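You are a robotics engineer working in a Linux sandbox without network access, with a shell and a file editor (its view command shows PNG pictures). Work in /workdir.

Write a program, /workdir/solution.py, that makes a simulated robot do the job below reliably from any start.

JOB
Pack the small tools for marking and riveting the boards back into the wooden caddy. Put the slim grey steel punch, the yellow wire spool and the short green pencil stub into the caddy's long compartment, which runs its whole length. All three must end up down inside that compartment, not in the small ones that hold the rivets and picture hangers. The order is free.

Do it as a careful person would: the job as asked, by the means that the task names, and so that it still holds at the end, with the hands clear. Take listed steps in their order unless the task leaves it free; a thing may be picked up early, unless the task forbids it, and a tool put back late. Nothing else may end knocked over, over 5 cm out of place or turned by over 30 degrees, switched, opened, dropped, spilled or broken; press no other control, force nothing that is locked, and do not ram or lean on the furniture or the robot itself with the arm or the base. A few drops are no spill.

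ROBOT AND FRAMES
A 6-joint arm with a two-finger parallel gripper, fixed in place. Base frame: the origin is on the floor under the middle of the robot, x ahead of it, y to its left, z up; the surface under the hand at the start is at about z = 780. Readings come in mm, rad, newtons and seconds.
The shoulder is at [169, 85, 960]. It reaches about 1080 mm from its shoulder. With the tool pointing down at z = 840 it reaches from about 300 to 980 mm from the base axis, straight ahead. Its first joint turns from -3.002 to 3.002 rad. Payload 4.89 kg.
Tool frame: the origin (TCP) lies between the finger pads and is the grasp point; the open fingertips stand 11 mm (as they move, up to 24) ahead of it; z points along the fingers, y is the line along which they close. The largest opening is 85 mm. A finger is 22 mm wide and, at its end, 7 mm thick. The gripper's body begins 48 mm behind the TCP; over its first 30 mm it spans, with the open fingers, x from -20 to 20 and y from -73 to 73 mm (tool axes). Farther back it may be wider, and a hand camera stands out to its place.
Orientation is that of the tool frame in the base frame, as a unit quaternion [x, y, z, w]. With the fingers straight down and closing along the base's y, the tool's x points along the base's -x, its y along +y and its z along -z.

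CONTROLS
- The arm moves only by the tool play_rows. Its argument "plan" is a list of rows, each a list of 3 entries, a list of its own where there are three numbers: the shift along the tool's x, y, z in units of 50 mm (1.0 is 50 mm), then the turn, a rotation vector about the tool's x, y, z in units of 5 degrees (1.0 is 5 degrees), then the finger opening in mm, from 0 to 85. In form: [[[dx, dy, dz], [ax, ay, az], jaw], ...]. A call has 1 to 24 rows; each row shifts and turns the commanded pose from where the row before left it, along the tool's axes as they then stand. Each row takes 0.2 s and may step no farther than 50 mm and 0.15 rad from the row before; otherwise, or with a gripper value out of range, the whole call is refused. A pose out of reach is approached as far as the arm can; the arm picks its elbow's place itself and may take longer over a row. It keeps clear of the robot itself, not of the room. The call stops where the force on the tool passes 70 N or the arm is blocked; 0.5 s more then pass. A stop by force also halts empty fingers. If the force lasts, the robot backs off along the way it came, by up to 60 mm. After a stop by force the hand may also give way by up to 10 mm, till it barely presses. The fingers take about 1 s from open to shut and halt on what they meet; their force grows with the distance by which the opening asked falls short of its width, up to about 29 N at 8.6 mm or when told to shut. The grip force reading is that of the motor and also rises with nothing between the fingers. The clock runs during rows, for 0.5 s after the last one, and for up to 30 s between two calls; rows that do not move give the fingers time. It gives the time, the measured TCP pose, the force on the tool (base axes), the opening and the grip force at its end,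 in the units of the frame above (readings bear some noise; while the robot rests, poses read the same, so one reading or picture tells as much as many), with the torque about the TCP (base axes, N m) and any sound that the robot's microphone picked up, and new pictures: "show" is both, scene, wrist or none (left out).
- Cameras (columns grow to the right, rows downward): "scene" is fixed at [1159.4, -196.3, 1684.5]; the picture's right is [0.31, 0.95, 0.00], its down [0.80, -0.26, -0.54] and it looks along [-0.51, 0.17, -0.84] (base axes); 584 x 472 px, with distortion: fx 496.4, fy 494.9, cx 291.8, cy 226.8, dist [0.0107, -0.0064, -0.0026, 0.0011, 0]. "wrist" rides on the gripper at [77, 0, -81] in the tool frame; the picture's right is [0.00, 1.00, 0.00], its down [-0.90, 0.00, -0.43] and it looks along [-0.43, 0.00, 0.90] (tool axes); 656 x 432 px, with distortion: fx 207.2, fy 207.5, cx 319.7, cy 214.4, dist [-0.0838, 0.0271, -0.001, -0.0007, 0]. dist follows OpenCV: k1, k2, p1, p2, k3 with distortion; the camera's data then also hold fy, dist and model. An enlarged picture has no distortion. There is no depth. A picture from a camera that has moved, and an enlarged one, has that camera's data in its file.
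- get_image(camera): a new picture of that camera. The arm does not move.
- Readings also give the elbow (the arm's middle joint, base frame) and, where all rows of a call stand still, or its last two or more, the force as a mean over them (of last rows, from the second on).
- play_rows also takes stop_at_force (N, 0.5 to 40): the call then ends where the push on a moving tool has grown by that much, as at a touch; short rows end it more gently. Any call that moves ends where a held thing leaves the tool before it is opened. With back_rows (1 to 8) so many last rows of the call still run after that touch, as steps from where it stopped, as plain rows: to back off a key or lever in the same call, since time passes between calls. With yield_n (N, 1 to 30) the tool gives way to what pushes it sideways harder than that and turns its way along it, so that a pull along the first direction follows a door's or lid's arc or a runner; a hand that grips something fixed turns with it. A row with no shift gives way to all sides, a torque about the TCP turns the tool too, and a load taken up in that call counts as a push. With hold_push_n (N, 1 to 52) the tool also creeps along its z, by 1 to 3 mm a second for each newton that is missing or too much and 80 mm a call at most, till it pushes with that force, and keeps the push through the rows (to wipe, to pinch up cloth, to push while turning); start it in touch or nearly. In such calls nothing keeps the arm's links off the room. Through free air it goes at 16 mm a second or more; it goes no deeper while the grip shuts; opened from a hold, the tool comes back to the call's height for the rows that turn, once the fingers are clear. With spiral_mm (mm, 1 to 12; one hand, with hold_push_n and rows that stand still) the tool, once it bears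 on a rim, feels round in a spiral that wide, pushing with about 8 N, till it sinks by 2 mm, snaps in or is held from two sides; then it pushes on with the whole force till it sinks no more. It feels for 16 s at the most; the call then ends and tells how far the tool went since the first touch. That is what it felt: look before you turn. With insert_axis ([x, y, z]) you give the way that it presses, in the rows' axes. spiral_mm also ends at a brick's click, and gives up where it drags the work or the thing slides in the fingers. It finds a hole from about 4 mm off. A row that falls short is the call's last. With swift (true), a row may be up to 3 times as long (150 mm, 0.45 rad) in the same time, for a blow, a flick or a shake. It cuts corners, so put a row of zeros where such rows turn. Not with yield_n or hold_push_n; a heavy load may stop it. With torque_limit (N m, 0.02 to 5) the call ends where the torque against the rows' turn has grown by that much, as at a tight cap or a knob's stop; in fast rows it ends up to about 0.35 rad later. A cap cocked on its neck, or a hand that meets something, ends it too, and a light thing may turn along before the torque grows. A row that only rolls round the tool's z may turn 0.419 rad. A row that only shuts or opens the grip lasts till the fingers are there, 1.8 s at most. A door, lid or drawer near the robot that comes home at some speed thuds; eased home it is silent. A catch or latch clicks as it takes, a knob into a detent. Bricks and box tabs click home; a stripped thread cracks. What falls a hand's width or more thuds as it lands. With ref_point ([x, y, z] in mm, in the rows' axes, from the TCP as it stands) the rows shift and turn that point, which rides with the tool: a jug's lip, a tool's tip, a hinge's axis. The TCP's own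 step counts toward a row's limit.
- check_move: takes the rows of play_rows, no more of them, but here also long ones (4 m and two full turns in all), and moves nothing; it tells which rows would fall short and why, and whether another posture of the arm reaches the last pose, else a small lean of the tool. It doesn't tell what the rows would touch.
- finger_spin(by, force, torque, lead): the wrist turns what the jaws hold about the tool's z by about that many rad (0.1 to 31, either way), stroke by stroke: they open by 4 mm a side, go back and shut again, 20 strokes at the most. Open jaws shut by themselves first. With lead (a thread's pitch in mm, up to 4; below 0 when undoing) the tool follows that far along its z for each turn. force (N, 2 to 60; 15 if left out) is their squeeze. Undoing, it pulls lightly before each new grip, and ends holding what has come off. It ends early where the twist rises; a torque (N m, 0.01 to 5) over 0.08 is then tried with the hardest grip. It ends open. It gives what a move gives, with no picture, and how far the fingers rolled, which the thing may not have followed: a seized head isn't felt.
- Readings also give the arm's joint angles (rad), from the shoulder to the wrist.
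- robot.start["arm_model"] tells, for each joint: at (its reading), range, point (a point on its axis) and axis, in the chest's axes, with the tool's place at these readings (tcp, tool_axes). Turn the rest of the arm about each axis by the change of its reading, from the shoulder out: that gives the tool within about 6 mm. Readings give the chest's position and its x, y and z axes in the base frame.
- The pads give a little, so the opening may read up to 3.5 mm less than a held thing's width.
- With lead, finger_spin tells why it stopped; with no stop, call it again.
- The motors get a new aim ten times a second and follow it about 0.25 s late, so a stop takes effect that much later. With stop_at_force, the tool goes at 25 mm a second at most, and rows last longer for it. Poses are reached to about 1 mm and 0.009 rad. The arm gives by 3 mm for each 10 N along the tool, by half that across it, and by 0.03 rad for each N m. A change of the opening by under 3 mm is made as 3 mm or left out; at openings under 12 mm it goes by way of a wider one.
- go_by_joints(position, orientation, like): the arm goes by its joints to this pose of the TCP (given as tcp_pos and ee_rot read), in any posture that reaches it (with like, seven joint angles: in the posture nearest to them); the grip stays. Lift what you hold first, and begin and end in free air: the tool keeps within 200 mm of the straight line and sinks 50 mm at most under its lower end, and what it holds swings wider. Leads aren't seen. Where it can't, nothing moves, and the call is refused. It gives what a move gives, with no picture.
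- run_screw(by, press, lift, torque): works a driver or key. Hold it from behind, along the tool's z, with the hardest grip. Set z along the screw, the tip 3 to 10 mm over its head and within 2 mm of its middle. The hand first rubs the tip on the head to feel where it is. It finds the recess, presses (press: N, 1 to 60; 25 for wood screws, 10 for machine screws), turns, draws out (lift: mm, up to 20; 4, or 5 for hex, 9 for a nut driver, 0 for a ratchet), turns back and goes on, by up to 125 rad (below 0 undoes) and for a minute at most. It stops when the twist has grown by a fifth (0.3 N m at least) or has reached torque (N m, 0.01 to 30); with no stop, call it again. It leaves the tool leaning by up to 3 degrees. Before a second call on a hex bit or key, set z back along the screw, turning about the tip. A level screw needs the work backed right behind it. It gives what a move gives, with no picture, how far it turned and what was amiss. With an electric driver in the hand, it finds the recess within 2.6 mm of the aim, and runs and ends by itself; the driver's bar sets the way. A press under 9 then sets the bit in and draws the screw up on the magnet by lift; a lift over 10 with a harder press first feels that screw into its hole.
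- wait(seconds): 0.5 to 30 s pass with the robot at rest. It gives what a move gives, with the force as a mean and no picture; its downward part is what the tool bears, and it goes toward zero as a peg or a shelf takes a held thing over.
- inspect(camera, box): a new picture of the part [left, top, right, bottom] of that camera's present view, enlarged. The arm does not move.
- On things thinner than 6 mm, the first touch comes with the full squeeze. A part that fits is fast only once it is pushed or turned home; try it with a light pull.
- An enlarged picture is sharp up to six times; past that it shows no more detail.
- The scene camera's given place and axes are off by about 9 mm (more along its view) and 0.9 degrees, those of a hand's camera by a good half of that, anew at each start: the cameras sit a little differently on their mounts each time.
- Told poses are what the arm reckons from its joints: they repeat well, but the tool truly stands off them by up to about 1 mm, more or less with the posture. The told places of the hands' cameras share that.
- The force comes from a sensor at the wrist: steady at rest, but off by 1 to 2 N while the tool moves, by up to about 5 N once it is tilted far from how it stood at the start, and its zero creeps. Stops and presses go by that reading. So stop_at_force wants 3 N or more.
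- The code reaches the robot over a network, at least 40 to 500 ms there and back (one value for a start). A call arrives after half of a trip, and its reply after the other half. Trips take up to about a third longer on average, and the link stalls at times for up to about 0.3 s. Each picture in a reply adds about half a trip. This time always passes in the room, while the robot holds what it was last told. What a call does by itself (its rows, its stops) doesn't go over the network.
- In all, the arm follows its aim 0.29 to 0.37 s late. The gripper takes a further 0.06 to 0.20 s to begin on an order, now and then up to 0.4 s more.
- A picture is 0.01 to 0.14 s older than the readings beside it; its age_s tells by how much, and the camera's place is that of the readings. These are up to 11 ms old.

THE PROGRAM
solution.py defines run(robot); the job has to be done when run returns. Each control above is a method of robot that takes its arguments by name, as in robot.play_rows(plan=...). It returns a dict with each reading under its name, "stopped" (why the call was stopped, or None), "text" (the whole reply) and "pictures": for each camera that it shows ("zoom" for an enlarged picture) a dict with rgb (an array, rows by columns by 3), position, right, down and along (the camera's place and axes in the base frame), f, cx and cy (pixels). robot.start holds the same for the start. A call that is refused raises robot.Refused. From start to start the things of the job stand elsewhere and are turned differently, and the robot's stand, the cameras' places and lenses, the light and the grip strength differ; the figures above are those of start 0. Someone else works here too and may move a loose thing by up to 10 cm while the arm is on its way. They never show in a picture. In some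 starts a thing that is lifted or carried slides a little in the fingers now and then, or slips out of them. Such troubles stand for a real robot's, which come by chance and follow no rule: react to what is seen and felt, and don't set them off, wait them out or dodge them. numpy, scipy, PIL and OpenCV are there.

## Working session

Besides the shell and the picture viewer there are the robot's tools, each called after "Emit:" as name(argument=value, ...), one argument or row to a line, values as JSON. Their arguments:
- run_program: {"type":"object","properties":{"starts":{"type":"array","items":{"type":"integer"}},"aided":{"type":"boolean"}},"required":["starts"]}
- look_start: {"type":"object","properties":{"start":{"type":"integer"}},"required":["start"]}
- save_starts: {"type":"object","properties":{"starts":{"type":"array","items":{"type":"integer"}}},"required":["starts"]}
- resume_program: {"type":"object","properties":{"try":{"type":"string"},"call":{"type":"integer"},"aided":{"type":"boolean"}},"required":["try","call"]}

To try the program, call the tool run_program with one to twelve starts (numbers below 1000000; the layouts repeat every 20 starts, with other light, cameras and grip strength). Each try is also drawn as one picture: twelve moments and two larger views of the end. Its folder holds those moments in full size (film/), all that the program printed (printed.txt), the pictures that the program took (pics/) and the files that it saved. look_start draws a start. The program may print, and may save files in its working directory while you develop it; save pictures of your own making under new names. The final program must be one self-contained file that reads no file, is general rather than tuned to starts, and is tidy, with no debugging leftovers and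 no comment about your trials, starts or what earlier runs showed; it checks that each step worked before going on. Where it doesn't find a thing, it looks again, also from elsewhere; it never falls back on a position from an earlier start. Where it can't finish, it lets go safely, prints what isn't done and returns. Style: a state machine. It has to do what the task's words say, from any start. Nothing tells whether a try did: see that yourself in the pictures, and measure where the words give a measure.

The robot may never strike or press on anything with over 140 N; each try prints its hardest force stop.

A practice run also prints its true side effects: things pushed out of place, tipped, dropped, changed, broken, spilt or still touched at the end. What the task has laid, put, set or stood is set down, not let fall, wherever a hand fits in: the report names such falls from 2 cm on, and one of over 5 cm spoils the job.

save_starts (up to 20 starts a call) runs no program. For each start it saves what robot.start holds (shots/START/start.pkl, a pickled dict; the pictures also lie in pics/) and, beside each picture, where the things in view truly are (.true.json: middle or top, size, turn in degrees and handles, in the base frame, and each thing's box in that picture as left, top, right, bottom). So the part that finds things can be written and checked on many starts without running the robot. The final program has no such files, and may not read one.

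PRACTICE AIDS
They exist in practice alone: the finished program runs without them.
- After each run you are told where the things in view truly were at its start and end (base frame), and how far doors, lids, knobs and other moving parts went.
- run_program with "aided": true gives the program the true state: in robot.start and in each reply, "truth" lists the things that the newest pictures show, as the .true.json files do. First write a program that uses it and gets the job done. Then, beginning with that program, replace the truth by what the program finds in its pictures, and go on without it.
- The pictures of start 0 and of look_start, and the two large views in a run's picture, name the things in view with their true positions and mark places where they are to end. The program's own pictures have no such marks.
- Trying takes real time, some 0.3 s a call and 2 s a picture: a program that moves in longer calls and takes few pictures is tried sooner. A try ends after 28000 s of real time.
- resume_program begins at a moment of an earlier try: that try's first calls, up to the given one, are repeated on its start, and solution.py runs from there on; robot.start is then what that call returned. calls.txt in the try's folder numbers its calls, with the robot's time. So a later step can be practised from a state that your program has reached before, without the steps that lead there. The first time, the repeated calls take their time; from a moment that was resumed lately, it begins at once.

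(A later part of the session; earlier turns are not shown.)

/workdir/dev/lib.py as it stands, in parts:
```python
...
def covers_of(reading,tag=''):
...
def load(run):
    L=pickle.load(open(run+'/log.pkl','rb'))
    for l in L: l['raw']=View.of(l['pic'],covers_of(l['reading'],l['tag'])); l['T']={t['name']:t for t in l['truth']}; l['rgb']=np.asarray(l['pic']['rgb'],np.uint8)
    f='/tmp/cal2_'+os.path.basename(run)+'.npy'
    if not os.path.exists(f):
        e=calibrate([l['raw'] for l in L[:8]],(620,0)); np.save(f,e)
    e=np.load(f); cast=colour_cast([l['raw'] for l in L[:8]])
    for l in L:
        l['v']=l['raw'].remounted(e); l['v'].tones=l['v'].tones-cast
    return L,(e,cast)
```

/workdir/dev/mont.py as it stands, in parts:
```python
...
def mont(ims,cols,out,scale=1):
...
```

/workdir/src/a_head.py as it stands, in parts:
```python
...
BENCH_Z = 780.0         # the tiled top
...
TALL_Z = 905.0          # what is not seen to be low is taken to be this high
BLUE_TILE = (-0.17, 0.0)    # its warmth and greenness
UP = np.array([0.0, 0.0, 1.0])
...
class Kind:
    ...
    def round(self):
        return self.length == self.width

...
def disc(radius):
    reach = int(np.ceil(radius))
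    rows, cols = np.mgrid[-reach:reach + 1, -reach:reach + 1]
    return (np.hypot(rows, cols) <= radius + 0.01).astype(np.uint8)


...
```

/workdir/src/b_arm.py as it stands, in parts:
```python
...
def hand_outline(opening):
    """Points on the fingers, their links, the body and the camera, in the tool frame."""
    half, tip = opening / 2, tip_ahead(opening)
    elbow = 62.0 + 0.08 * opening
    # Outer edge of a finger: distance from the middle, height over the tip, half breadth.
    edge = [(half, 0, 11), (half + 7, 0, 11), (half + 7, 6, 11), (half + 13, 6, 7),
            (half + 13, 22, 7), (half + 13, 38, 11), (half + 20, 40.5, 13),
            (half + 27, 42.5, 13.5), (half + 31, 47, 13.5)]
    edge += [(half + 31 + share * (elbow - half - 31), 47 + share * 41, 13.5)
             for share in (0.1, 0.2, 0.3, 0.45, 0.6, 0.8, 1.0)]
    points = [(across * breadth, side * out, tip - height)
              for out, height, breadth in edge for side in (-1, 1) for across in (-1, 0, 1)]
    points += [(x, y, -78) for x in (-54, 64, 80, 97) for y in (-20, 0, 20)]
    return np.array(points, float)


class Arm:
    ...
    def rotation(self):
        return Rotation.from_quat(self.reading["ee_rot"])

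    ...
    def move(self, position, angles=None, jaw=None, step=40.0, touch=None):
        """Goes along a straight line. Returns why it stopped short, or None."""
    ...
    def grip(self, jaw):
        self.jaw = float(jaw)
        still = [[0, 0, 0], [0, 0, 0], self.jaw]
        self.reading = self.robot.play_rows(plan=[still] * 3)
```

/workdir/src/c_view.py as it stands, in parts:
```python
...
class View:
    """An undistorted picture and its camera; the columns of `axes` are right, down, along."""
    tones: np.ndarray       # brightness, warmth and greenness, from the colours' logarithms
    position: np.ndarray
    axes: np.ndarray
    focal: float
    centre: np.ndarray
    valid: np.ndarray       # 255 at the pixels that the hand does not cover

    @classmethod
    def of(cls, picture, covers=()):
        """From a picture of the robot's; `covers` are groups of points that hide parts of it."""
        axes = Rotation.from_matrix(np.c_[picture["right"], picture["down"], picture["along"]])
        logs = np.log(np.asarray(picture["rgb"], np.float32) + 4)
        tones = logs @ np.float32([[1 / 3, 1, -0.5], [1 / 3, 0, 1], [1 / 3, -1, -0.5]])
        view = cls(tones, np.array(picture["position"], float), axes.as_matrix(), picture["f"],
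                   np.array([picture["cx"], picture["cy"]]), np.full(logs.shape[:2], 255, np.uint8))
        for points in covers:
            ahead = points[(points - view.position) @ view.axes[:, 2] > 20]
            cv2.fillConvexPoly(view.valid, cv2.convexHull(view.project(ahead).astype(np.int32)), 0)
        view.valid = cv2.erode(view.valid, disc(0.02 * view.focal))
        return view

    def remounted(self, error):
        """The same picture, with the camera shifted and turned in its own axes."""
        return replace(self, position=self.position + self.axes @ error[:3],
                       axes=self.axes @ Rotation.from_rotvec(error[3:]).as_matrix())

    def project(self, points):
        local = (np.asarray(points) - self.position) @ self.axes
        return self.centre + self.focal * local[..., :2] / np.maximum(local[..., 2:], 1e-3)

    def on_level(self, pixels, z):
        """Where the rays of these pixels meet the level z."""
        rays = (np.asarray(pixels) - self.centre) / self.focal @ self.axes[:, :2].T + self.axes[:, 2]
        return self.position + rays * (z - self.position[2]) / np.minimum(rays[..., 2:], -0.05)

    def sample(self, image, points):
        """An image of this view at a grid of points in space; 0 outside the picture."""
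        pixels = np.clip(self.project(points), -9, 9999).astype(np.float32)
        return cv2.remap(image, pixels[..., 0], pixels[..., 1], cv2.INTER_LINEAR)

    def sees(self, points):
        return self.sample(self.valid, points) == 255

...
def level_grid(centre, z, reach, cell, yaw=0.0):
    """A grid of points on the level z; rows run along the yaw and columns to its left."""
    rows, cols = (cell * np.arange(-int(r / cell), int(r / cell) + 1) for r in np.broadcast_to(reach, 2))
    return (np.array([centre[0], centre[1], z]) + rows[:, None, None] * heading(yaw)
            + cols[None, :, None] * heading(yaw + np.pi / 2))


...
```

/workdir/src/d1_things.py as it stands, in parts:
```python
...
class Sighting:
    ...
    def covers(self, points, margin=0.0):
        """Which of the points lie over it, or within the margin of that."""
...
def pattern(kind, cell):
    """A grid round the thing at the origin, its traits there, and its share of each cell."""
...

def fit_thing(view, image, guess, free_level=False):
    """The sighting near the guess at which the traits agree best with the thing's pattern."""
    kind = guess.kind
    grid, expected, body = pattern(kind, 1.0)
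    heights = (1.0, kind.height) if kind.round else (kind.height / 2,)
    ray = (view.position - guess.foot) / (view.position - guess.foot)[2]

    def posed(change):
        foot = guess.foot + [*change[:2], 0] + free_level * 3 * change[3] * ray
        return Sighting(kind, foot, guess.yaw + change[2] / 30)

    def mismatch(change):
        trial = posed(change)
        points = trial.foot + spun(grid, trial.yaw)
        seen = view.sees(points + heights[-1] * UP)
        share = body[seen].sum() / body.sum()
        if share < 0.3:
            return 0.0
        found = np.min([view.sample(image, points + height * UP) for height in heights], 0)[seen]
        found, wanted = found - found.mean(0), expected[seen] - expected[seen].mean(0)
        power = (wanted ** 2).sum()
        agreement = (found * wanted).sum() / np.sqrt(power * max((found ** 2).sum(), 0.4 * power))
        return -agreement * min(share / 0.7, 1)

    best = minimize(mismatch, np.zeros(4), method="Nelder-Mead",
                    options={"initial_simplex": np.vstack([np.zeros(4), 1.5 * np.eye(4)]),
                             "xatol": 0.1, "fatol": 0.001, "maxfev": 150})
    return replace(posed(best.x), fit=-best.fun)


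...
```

```bash
cd /workdir && cat >> dev/lib.py <<'EOF'
def loadlog(run):
    D=pickle.load(open(glob.glob(f'/workdir/runs/{run}*')[0]+'/log.pkl','rb'))
    for l in D['log']:
        v=View(**l['v']); v.tones=v.tones.astype(np.float32); l['v']=v
    return D['log']
def bgr(t):
    M=np.linalg.inv(np.float32([[1/3,1,-.5],[1/3,0,1],[1/3,-1,-.5]]))
    return np.clip(np.exp(t@M)-4,0,255).astype(np.uint8)[...,::-1].copy()
def shown(l,i=''):
    im=bgr(l['v'].tones); im[cv2.Canny(l['v'].valid,50,100)>0]=(0,255,0); cv2.putText(im,f"{i} {l['state'][:1]}",(5,25),0,0.8,(0,0,255),2); return im
EOF
cat > dev/t13.py <<'EOF'
exec(open('/workdir/dev/lib.py').read())
L=loadlog('012_start111'); M=loadlog('012_start110')
print([(i,l['state'][0][:3]) for i,l in enumerate(M)])
mont([shown(L[i],i) for i in (10,12,14,15)]+[shown(M[i],i) for i in (13,14,15,19,21)],3,'/tmp/m.png',0.75)
EOF
python3 dev/t13.py
```

```text
[(0, 'sur'), (1, 'sur'), (2, 'sur'), (3, 'sur'), (4, 'sur'), (5, 'sur'), (6, 'sur'), (7, 'sur'), (8, 'sur'), (9, 'sur'), (10, 'ins'), (11, 'app'), (12, 'des'), (13, 'des'), (14, 'car'), (15, 'low'), (16, 'ins'), (17, 'app'), (18, 'des'), (19, 'des'), (20, 'car'), (21, 'low'), (22, 'ins'), (23, 'app'), (24, 'des'), (25, 'des'), (26, 'car'), (27, 'low'), (28, 'ins')]
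```

View /tmp/m.png

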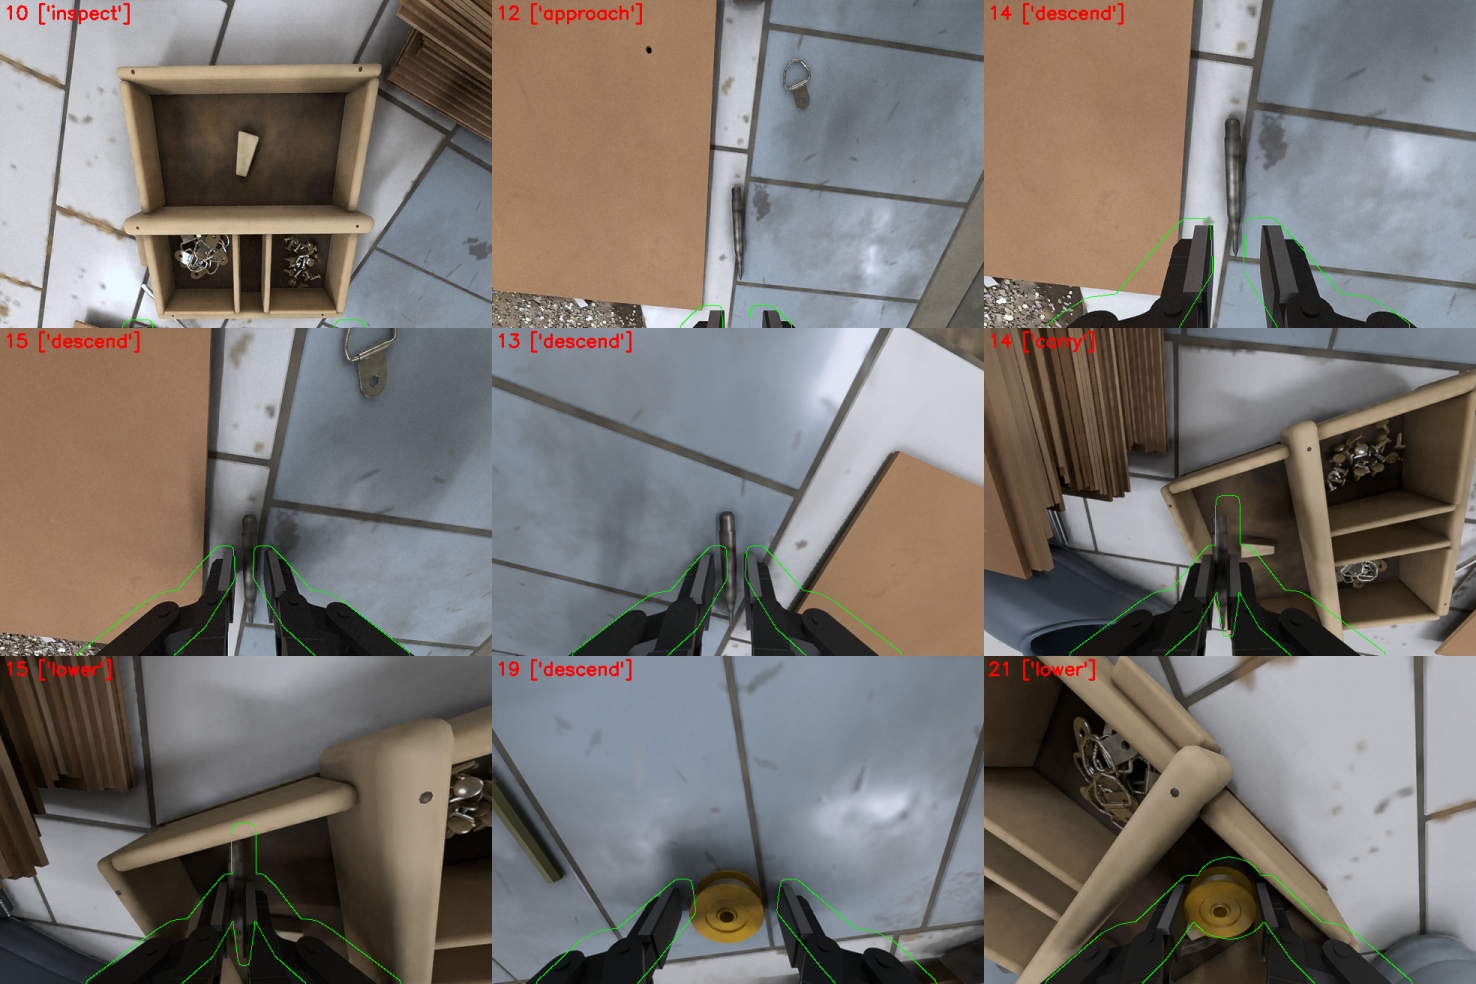

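```bash
cd /workdir && python3 - <<'EOF'
s=open('src/c_view.py').read()
old=s[s.index('    @classmethod\n    def of('):s.index('    def remounted')]
new='''    @classmethod
    def of(cls, picture):
        axes = Rotation.from_matrix(np.c_[picture["right"], picture["down"], picture["along"]])
        logs = np.log(np.asarray(picture["rgb"], np.float32) + 4)
        tones = logs @ np.float32([[1 / 3, 1, -0.5], [1 / 3, 0, 1], [1 / 3, -1, -0.5]])
        return cls(tones, np.array(picture["position"], float), axes.as_matrix(), picture["f"],
                   np.array([picture["cx"], picture["cy"]]), np.full(logs.shape[:2], 255, np.uint8))

    def covered(self, bodies):
        """The same view without what these bodies, each given by points round it, hide."""
        valid = self.valid.copy()
        for points in bodies:
            ahead = points[(points - self.position) @ self.axes[:, 2] > 20]
            cv2.fillConvexPoly(valid, cv2.convexHull(self.project(ahead).astype(np.int32)), 0)
        return replace(self, valid=cv2.erode(valid, disc(0.012 * self.focal)))

'''
s=s.replace(old,new)
s=s.replace('''        covers = [self.arm.position + self.arm.rotation.apply(part) for part in parts]
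        picture = self.robot.inspect(camera="wrist", box=box)["pictures"]["zoom"]
        return self.corrected(View.of(picture, covers))
''','''        picture = self.robot.inspect(camera="wrist", box=box)["pictures"]["zoom"]
        return self.corrected(View.of(picture)).covered(
            self.arm.position + self.arm.rotation.apply(part) for part in parts)
''')
open('src/c_view.py','w').write(s)
s=open('src/b_arm.py').read()
s=s.replace("    # Outer edge of a finger: distance","    # Edges of a finger: distance").replace("edge = [(half, 0, 11), (half + 7, 0, 11),","edge = [(half, 38, 11), (half, 0, 11), (half + 7, 0, 11),")
open('src/b_arm.py','w').write(s)

s=open('src/d1_things.py').read()
s=s.replace('''def fit_thing(view, image, guess, free_level=False):
    """The sighting near the guess at which the traits agree best with the thing's pattern."""''','''def fit_thing(view, image, guess, free_level=False, in_sight=0.7):
    """The sighting near the guess at which the traits agree best with the thing's pattern.

    The fit counts for less where less than the share `in_sight` of the thing can be seen.
    """''')
s=s.replace("if share < 0.3:","if share < 0.4 * in_sight:").replace("min(share / 0.7, 1)","min(share / in_sight, 1)")
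old=s[s.index('def with_level('):]
new='''def with_level(view, sighting):
    """The sighting on the bench if tiles surround it, else on the level that its size tells of."""
    kind, middle = sighting.kind, sighting.kind.height / 2 * UP
    grid = level_grid(sighting.foot, sighting.foot[2] + middle[2], 60, 2.0)
    around = sighting.covers(grid, margin=14) & ~sighting.covers(grid, margin=5) & view.sees(grid)
    if np.sum(view.sample(view.tones, grid)[around, 1] > WOOD) > 0.75 * around.sum():
        return fit_thing(*top_view(view, kind, sighting.foot, 20), sighting, free_level=True)
    foot = view.on_level(view.project(sighting.foot + middle), BENCH_Z + middle[2]) - middle
    return replace(sighting, foot=foot)


'''
s=s.replace(old,new)
open('src/d1_things.py','w').write(s)
s=open('src/a_head.py').read()
s=s.replace("BLUE_TILE = ","WOOD = 0.2              # the warmth above which a colour is no tile's\nBLUE_TILE = ")
open('src/a_head.py','w').write(s)
s=open('src/e_plan.py').read()
s=s.replace("(warm < 0.2)","(warm < WOOD)")
open('src/e_plan.py','w').write(s)
s=open('src/f_job.py').read()
s=s.replace("seen.foot, 20), seen)","seen.foot, 20), seen, in_sight=0.3)")
open('src/f_job.py','w').write(s)
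s=open('dev/lib.py').read()
s=s.replace("View.of(l['pic'],covers_of(l['reading'],l['tag']))","View.of(l['pic']).covered(covers_of(l['reading'],l['tag']))")
open('dev/lib.py','w').write(s)
EOF
./build.sh dev/trace.py
```

```text
1203 solution.py
```

Emit:
run_program(
  starts=[111,112,113,114],
)

```text
start 111: the program ran to its end; ended at 234 s after 97 calls; force stops 0; side effects: none; picture: runs/013_start111/film.png
truly, at the start (base frame, mm): nail punch middle [698.0, 373.0, 785.0], turned 99.0 degrees; caddy tool compartment top [849.0, -216.0, 787.0], turned -66.0 degrees; wire spool middle [560.0, -41.0, 788.0], turned -156.0 degrees; pencil stub middle [581.0, -100.0, 783.0], turned -90.0 degrees; hammer middle [613.0, 155.0, 792.0], turned -171.0 degrees; picture hanger middle [663.0, 257.0, 781.0], turned -150.0 degrees; screwdriver middle [819.0, -10.0, 789.0], turned -31.0 degrees
truly, at the end (base frame, mm): nail punch middle [824.0, -225.0, 792.0], turned 64.0 degrees; caddy tool compartment top [849.0, -216.0, 787.0], turned -65.0 degrees; wire spool middle [886.0, -210.0, 795.0], turned -164.0 degrees; pencil stub middle [807.0, -222.0, 791.0], turned 155.0 degrees; wooden caddy middle [830.0, -173.0, 812.0], turned -65.0 degrees; picture hanger ring middle [854.0, -122.0, 801.0], turned to 29.3 degrees (shut 0.0, open 100.0); picture hanger middle [850.0, -136.0, 794.0], turned 162.0 degrees; picture hanger middle [854.0, -130.0, 796.0], turned -106.0 degrees; picture hanger middle [854.0, -122.0, 796.0], turned 167.0 degrees; picture hanger ring middle [856.0, -107.0, 800.0], turned to 26.8 degrees (shut 0.0, open 100.0); picture hanger ring middle [839.0, -124.0, 794.0], turned to 6.1 degrees (shut 0.0, open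 100.0); picture hanger ring middle [848.0, -131.0, 793.0], turned to -7.5 degrees (shut 0.0, open 100.0); picture hanger ring middle [853.0, -109.0, 797.0], turned to 19.0 degrees (shut 0.0, open 100.0); split rivet middle [772.0, -148.0, 794.0], turned 147.0 degrees; picture hanger middle [835.0, -122.0, 792.0], turned -125.0 degrees; picture hanger middle [856.0, -122.0, 793.0], turned 156.0 degrees
truly, parts that move: picture hanger ring turns from 0 (shut) to 100 (open) degrees: -2.9 at the start, -2.9 to 26.7 on the way, -2.9 at the end; picture hanger ring turns from 0 (shut) to 100 (open) degrees: 29.5 at the start, 29.3 to 29.5 on the way, 29.3 at the end; picture hanger ring turns from 0 (shut) to 100 (open) degrees: 26.7 at the start, 26.7 to 26.7 on the way, 26.7 at the end; picture hanger ring turns from 0 (shut) to 100 (open) degrees: 18.8 at the start, 18.8 to 18.8 on the way, 18.8 at the end; picture hanger ring turns from 0 (shut) to 100 (open) degrees: 5.9 at the start, 5.9 to 5.9 on the way, 5.9 at the end; picture hanger ring turns from 0 (shut) to 100 (open) degrees: -7.6 at the start, -7.6 to -7.5 on the way, -7.5 at the end; picture hanger ring turns from 0 (shut) to 100 (open) degrees: 26.6 at the start, 26.6 to 26.6 on the way, 26.6 at the end; phone wake key slides from 0 (shut) to 1 (open) mm: -0 at the start, -0 to -0 on the way, -0 at the end
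Done: the punch, the spool and the pencil are in the long compartment.
surv[0.80 0.99 0.98] insp[0.58:0]
punch appr[0.76@698,373] low(0.65,0.92,0.61) desc[0.71@698,370] grip[9.2/18] hover(0.65,1.17,0.13) carr[z940] down(0.41,1.80,0.69) lowe insp[0.55:1]
spool appr[0.98@559,-41] low(0.99,0.20,0.46) desc[1.00@560,-40] grip[40.8/59] hover(0.63,0.71,2.80) carr[z902] down(0.49,2.14,4.17) lowe insp[0.53:2]
pencil appr[0.98@581,-99] low(0.96,0.86,0.30) desc[0.98@582,-99] grip[7.1/25] hover(0.60,0.86,10.44) carr[z883] down(0.44,1.75,10.90) lowe insp[0.52:3]
pencil fini t=234

start 112: the program ran to its end; ended at 289 s after 123 calls; force stops 0; side effects: none; picture: runs/013_start112/film.png
truly, at the start (base frame, mm): nail punch middle [528.0, 336.0, 785.0], turned -68.0 degrees; caddy tool compartment top [849.0, -216.0, 787.0], turned -66.0 degrees; wire spool middle [619.0, -17.0, 788.0], turned -100.0 degrees; pencil stub middle [581.0, -100.0, 783.0], turned -90.0 degrees; hammer middle [613.0, 155.0, 792.0], turned -171.0 degrees
truly, at the end (base frame, mm): nail punch middle [823.0, -229.0, 792.0], turned 64.0 degrees; caddy tool compartment top [849.0, -216.0, 787.0], turned -66.0 degrees; wire spool middle [887.0, -207.0, 795.0], turned -105.0 degrees; pencil stub middle [807.0, -222.0, 791.0], turned 155.0 degrees; wooden caddy middle [830.0, -173.0, 812.0], turned -66.0 degrees; picture hanger ring middle [854.0, -122.0, 801.0], turned to 29.3 degrees (shut 0.0, open 100.0); picture hanger middle [850.0, -136.0, 794.0], turned 162.0 degrees; picture hanger middle [854.0, -130.0, 796.0], turned -106.0 degrees; picture hanger middle [854.0, -122.0, 796.0], turned 167.0 degrees; picture hanger ring middle [856.0, -107.0, 800.0],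 turned to 27.1 degrees (shut 0.0, open 100.0); picture hanger ring middle [839.0, -124.0, 794.0], turned to 5.9 degrees (shut 0.0, open 100.0); picture hanger ring middle [848.0, -131.0, 793.0], turned to -7.4 degrees (shut 0.0, open 100.0); picture hanger ring middle [853.0, -109.0, 797.0], turned to 19.1 degrees (shut 0.0, open 100.0); split rivet middle [772.0, -147.0, 794.0], turned 147.0 degrees; picture hanger middle [835.0, -122.0, 792.0], turned -125.0 degrees; picture hanger middle [856.0, -122.0, 793.0], turned 156.0 degrees
truly, parts that move: picture hanger ring turns from 0 (shut) to 100 (open) degrees: -2.9 at the start, -2.9 to 27.1 on the way, 27.1 at the end; picture hanger ring turns from 0 (shut) to 100 (open) degrees: -2.9 at the start, -2.9 to -2.9 on the way, -2.9 at the end; picture hanger ring turns from 0 (shut) to 100 (open) degrees: 26.7 at the start, 26.7 to 26.7 on the way, 26.7 at the end; picture hanger ring turns from 0 (shut) to 100 (open) degrees: 29.5 at the start, 29.3 to 29.5 on the way, 29.3 at the end; picture hanger ring turns from 0 (shut) to 100 (open) degrees: 5.9 at the start, 5.9 to 5.9 on the way, 5.9 at the end; picture hanger ring turns from 0 (shut) to 100 (open) degrees: -7.6 at the start, -7.6 to -7.4 on the way, -7.4 at the end; picture hanger ring turns from 0 (shut) to 100 (open) degrees: 26.6 at the start, 26.6 to 26.6 on the way, 26.6 at the end; picture hanger ring turns from 0 (shut) to 100 (open) degrees: 18.8 at the start, 18.8 to 18.8 on the way, 18.8 at the end
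carry was interrupted: stopped in row 6: the held thing left the tool; the commanded pose is now the measured one
Done: the punch, the spool and the pencil are in the long compartment.
surv[0.91 0.99 0.96] insp[0.62:0]
punch appr[0.83@527,335] low(0.74,0.50,-0.01) desc[0.81@527,336] grip[9.1/27] hover(0.66,1.78,0.30) carr[z928] down(0.55,2.56,0.84) lowe insp[0.57:1]
spool appr[0.99@619,-17] low(0.91,0.29,0.16) desc[0.98@618,-17] grip[40.8/59] carr[z928] reco insp[0.59:1]
spool sear[0.98@627,5] appr[0.98@627,5] desc[0.98@627,5] appr[0.99@647,68] appr[0.98@647,68] low(0.99,0.26,0.06) desc[0.99@647,69] grip[40.3/59] hover(0.65,1.45,5.90) carr[z883] down(0.57,1.55,6.80) lowe insp[0.56:2]
pencil appr[0.98@582,-100] low(0.96,0.14,-0.10) desc[0.98@583,-100] grip[7.2/25] hover(0.61,1.22,9.98) carr[z883] down(0.50,2.12,10.75) lowe insp[0.54:3]
pencil fini t=289

start 113: the program ran to its end; ended at 241 s after 102 calls; force stops 0; side effects: none; picture: runs/013_start113/film.png
truly, at the start (base frame, mm): nail punch middle [625.0, 437.0, 785.0], turned -47.0 degrees; caddy tool compartment top [849.0, -216.0, 787.0], turned -66.0 degrees; wire spool middle [551.0, 260.0, 788.0], turned -7.0 degrees; pencil stub middle [581.0, -100.0, 783.0], turned -90.0 degrees; hammer middle [613.0, 155.0, 792.0], turned -171.0 degrees; screwdriver middle [819.0, -10.0, 789.0], turned -31.0 degrees; picture hanger middle [663.0, 257.0, 781.0], turned -150.0 degrees
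truly, at the end (base frame, mm): nail punch middle [824.0, -227.0, 792.0], turned 64.0 degrees; caddy tool compartment top [849.0, -216.0, 787.0], turned -66.0 degrees; wire spool middle [887.0, -209.0, 795.0], turned -74.0 degrees; pencil stub middle [816.0, -223.0, 791.0], turned -27.0 degrees; wooden caddy middle [830.0, -173.0, 812.0], turned -66.0 degrees; picture hanger ring middle [854.0, -122.0, 801.0], turned to 29.3 degrees (shut 0.0, open 100.0); picture hanger middle [854.0, -130.0, 796.0], turned -106.0 degrees; picture hanger middle [850.0, -136.0, 794.0], turned 162.0 degrees; picture hanger ring middle [856.0, -107.0, 800.0], turned to 27.0 degrees (shut 0.0, open 100.0); picture hanger middle [854.0, -122.0, 796.0], turned 167.0 degrees; picture hanger ring middle [839.0, -125.0, 794.0], turned to 6.0 degrees (shut 0.0, open 100.0); picture hanger ring middle [848.0, -132.0, 794.0], turned to -7.5 degrees (shut 0.0, open 100.0); picture hanger ring middle [853.0, -110.0, 797.0], turned to 19.0 degrees (shut 0.0, open 100.0); picture hanger middle [835.0, -122.0, 792.0], turned -125.0 degrees; picture hanger middle [856.0, -122.0, 793.0], turned 156.0 degrees; split rivet middle [772.0, -148.0, 794.0], turned 147.0 degrees
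truly, parts that move: picture hanger ring turns from 0 (shut) to 100 (open) degrees: -2.9 at the start, -2.9 to -2.9 on the way, -2.9 at the end; picture hanger ring turns from 0 (shut) to 100 (open) degrees: 29.5 at the start, 29.3 to 29.5 on the way, 29.3 at the end; picture hanger ring turns from 0 (shut) to 100 (open) degrees: 26.7 at the start, 26.7 to 27 on the way, 27 at the end; picture hanger ring turns from 0 (shut) to 100 (open) degrees: -7.6 at the start, -7.6 to -7.5 on the way, -7.5 at the end; picture hanger ring turns from 0 (shut) to 100 (open) degrees: 5.9 at the start, 5.9 to 5.9 on the way, 5.9 at the end; picture hanger ring turns from 0 (shut) to 100 (open) degrees: 26.6 at the start, 26.6 to 26.6 on the way, 26.6 at the end; picture hanger ring turns from 0 (shut) to 100 (open) degrees: 18.8 at the start, 18.8 to 18.8 on the way, 18.8 at the end; picture hanger ring turns from 0 (shut) to 100 (open) degrees: 6 at the start, 6 to 6 on the way, 6 at the end
Done: the punch, the spool and the pencil are in the long compartment.
surv[0.80 0.99 0.96] insp[0.61:0]
punch appr[0.84@626,437] low(0.83,0.65,-0.31) desc[0.86@626,436] grip[9.2/27] hover(0.49,3.49,0.35) carr[z883] down(0.26,4.61,0.10) lowe insp[0.56:1]
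spool appr[0.99@552,260] desc[0.97@521,212] appr[0.98@521,211] low(0.67,0.16,-0.04) desc[0.91@521,211] grip[40.8/59] hover(0.63,1.15,3.39) carr[z883] down(0.55,1.33,4.82) lowe insp[0.57:2]
pencil appr[0.97@583,-100] low(0.94,0.59,-0.10) desc[0.98@584,-100] grip[7.2/25] hover(0.62,0.96,10.48) carr[z883] down(0.50,1.96,11.22) lowe insp[0.53:3]
pencil fini t=241

start 114: the program ran to its end; ended at 247 s after 97 calls; force stops 0; side effects: none; picture: runs/013_start114/film.png
truly, at the start (base frame, mm): nail punch middle [664.0, 390.0, 785.0], turned -160.0 degrees; caddy tool compartment top [849.0, -266.0, 787.0], turned -66.0 degrees; wire spool middle [640.0, -102.0, 788.0], turned -86.0 degrees; pencil stub middle [581.0, -150.0, 783.0], turned -90.0 degrees; framed panel middle [38.0, -487.0, 985.0], turned -90.0 degrees; foam board middle [13.0, -528.0, 1036.0], turned -90.0 degrees; foam board middle [12.0, -534.0, 1036.0], turned -90.0 degrees; foam board middle [13.0, -539.0, 1036.0], turned -90.0 degrees; foam board middle [11.0, -546.0, 1036.0], turned -90.0 degrees; foam board middle [13.0, -554.0, 1036.0], turned -90.0 degrees; foam board middle [12.0, -561.0, 1036.0], turned -90.0 degrees; foam board middle [12.0, -569.0, 1036.0], turned -90.0 degrees; foam board middle [14.0, -576.0, 1036.0], turned -90.0 degrees; foam board middle [15.0, -584.0, 1036.0], turned -90.0 degrees; foam board middle [15.0, -589.0, 1036.0], turned -90.0 degrees; foam board middle [17.0, -597.0, 1036.0], turned -90.0 degrees
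truly, at the end (base frame, mm): nail punch middle [825.0, -277.0, 792.0], turned 66.0 degrees; caddy tool compartment top [849.0, -266.0, 787.0], turned -66.0 degrees; wire spool middle [886.0, -258.0, 795.0], turned -61.0 degrees; pencil stub middle [813.0, -273.0, 791.0], turned 156.0 degrees; wooden caddy middle [830.0, -223.0, 812.0], turned -66.0 degrees; picture hanger ring middle [854.0, -172.0, 801.0], turned to 28.9 degrees (shut 0.0, open 100.0); picture hanger middle [850.0, -186.0, 794.0], turned 162.0 degrees; picture hanger middle [854.0, -180.0, 796.0], turned -106.0 degrees; picture hanger middle [854.0, -172.0, 796.0], turned 167.0 degrees; picture hanger ring middle [856.0, -157.0, 800.0], turned to 27.1 degrees (shut 0.0, open 100.0); picture hanger ring middle [839.0, -174.0, 793.0], turned to 6.1 degrees (shut 0.0, open 100.0); picture hanger ring middle [848.0, -182.0, 793.0], turned to -7.5 degrees (shut 0.0, open 100.0); picture hanger ring middle [853.0, -160.0, 797.0], turned to 19.1 degrees (shut 0.0, open 100.0); picture hanger middle [835.0, -172.0, 792.0], turned -125.0 degrees; split rivet middle [772.0, -198.0, 794.0], turned 147.0 degrees; picture hanger middle [856.0, -172.0, 793.0], turned 156.0 degrees
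truly, parts that move: picture hanger ring turns from 0 (shut) to 100 (open) degrees: 29.5 at the start, 28.9 to 29.5 on the way, 28.9 at the end; picture hanger ring turns from 0 (shut) to 100 (open) degrees: 26.7 at the start, 26.7 to 26.9 on the way, 26.9 at the end; picture hanger ring turns from 0 (shut) to 100 (open) degrees: 26.6 at the start, 26.6 to 26.6 on the way, 26.6 at the end; picture hanger ring turns from 0 (shut) to 100 (open) degrees: 5.9 at the start, 5.9 to 5.9 on the way, 5.9 at the end; picture hanger ring turns from 0 (shut) to 100 (open) degrees: -7.6 at the start, -7.6 to -7.5 on the way, -7.5 at the end; picture hanger ring turns from 0 (shut) to 100 (open) degrees: -2.9 at the start, -2.9 to -2.9 on the way, -2.9 at the end; picture hanger ring turns from 0 (shut) to 100 (open) degrees: -2.9 at the start, -2.9 to -2.9 on the way, -2.9 at the end; picture hanger ring turns from 0 (shut) to 100 (open) degrees: 18.8 at the start, 18.8 to 18.8 on the way, 18.8 at the end
Done: the punch, the spool and the pencil are in the long compartment.
surv[0.78 0.99 0.97] insp[0.58:0]
punch appr[0.81@665,391] low(0.72,0.17,0.39) desc[0.80@666,391] grip[9.2/27] hover(0.66,1.19,0.14) carr[z940] down(0.34,1.22,0.74) lowe insp[0.55:1]
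spool appr[0.98@640,-102] low(0.93,0.15,0.66) desc[0.96@640,-101] grip[40.4/59] hover(0.64,0.96,2.71) carr[z883] down(0.44,1.80,9.29) lowe insp[0.53:2]
pencil appr[0.98@582,-150] low(0.94,0.63,0.30) desc[0.98@583,-150] grip[7.2/25] hover(0.61,1.18,9.99) carr[z883] down(0.44,1.76,10.50) lowe insp[0.53:3]
pencil fini t=247
```

View /workdir/runs/013_start112/film.png

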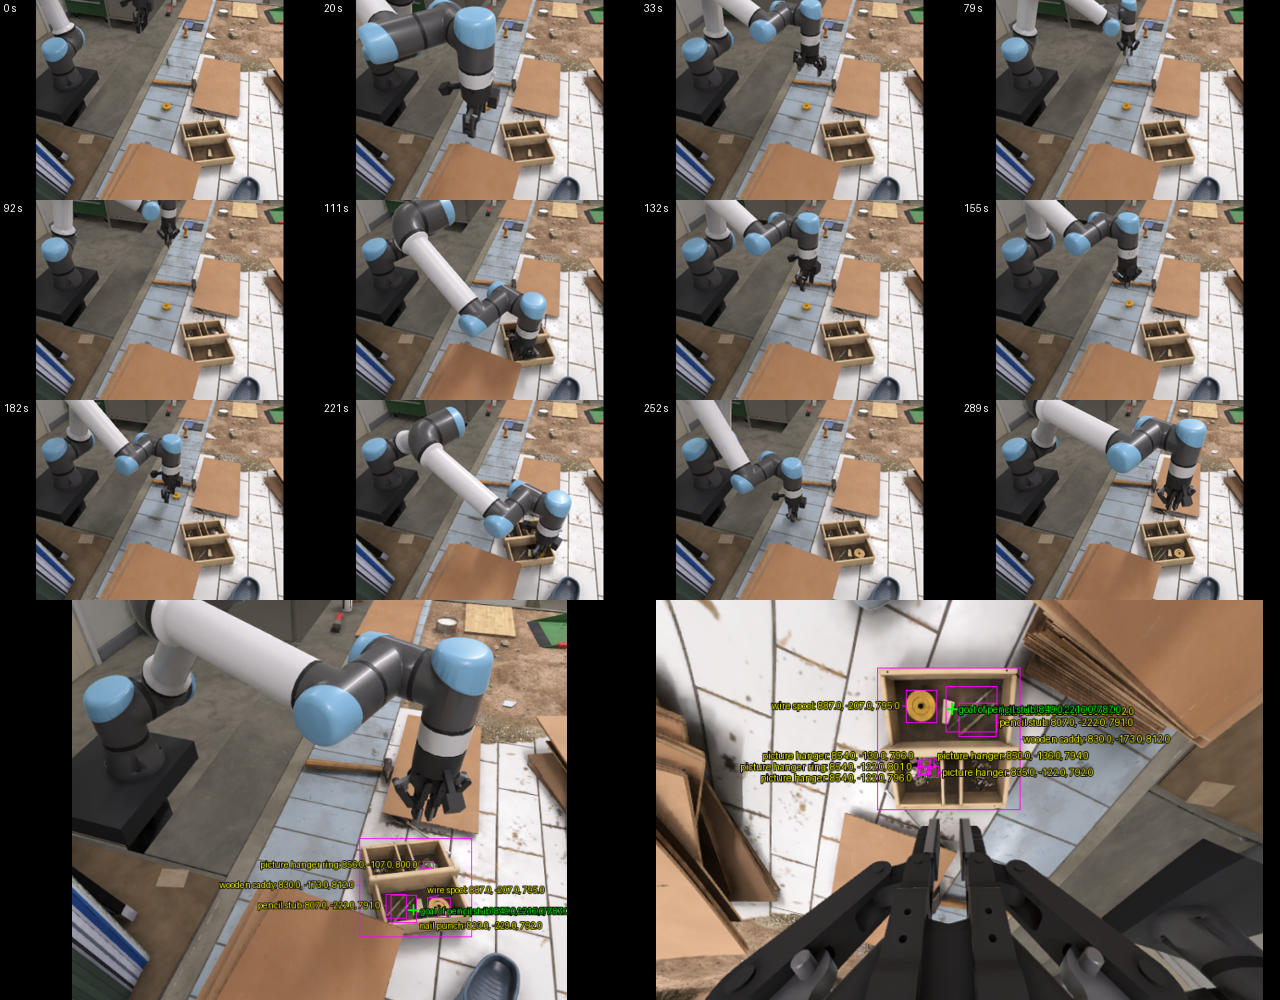

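```bash
cd /workdir && ls runs/013_start112 && grep -n -i -E "stop|left" runs/013_start112/calls.txt | cut -c1-220 | head -20; sed -n 60,75p runs/013_start112/calls.txt | cut -c1-160
```

```text
calls.txt
film
film.png
log.pkl
pics
printed.txt
solution.py
60 152.1 s play_rows
61 153.6 s play_rows
62 155.1 s play_rows
63 160.8 s play_rows
64 162.1 s play_rows
65 162.3 s inspect
66 168.5 s play_rows
67 168.7 s inspect
68 172.8 s play_rows
69 173.0 s inspect
70 176.8 s play_rows
71 181.5 s play_rows
72 181.8 s inspect
73 183.8 s play_rows
74 185.3 s play_rows
75 185.5 s inspect
```

```bash
cd /workdir && python3 - <<'EOF'
import pickle,glob,numpy as np
P={i:np.round(pickle.load(open(f'/workdir/shots/{i}/start.pkl','rb'))['tcp_pos']).tolist() for i in range(20)}
open('/workdir/dev/drops_head.py','w').write(f"_STARTS={P}\n")
EOF
cat > dev/drops.py <<'EOF'

# ---- development harness: lets each thing go at a chosen place, once
_SC={
0:dict(punch=(470,300,808,0.3),spool=(430,100,812,0),pencil=(470,-100,808,1.2)),
1:dict(punch=(790,250,883,0.6),spool=(770,60,883,0),pencil=(760,0,883,1.0)),
2:dict(punch=(620,112,883,1.3),spool=(600,125,883,0),pencil=(640,110,883,1.3)),
3:dict(punch=(700,-225,883,0.4),spool=(715,-268,900,1.0),pencil=(680,-180,883,-1.0)),
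4:dict(punch=(420,350,808,1.3),spool=(820,-280,883,0.5),pencil=(875,-255,883,0.4)),
5:dict(punch=(830,-275,883,0.5),spool=(600,100,940,0.5),pencil=(600,0,940,0.4)),
}
_carry=Job.carry; _done=set()
def _drop(self):
    p=np.array(self.arm.robot.start['tcp_pos']); lay=min(_STARTS,key=lambda i:np.linalg.norm(p-_STARTS[i]))
    s=_SC.get(lay,{}).get(self.kind.name)
    if s is None or self.kind in _done: return _carry(self)
    _done.add(self.kind); a=self.arm
    a.rise(max(s[2],910)); a.go([s[0],s[1],max(s[2],910)],[s[3],0,0]); a.move(s[:3],step=6,touch=5)
    a.grip(self.kind.width+14); a.rise(900); a.grip(0)
    r=a.robot.inspect(camera='wrist',box=[0,0,656,432]); n={'punch':'nail punch','spool':'wire spool','pencil':'pencil stub'}[self.kind.name]
    _TR.append('DROP'+str([(t['centre'],t['yaw'],t['tilt']) for t in r.get('truth',[]) if t['name']==n]).replace('.0','').replace(' ',''))
    return State.RECOVER
Job.carry=_drop
EOF
./build.sh dev/trace.py dev/drops_head.py dev/drops.py
```

```text
1226 solution.py
```

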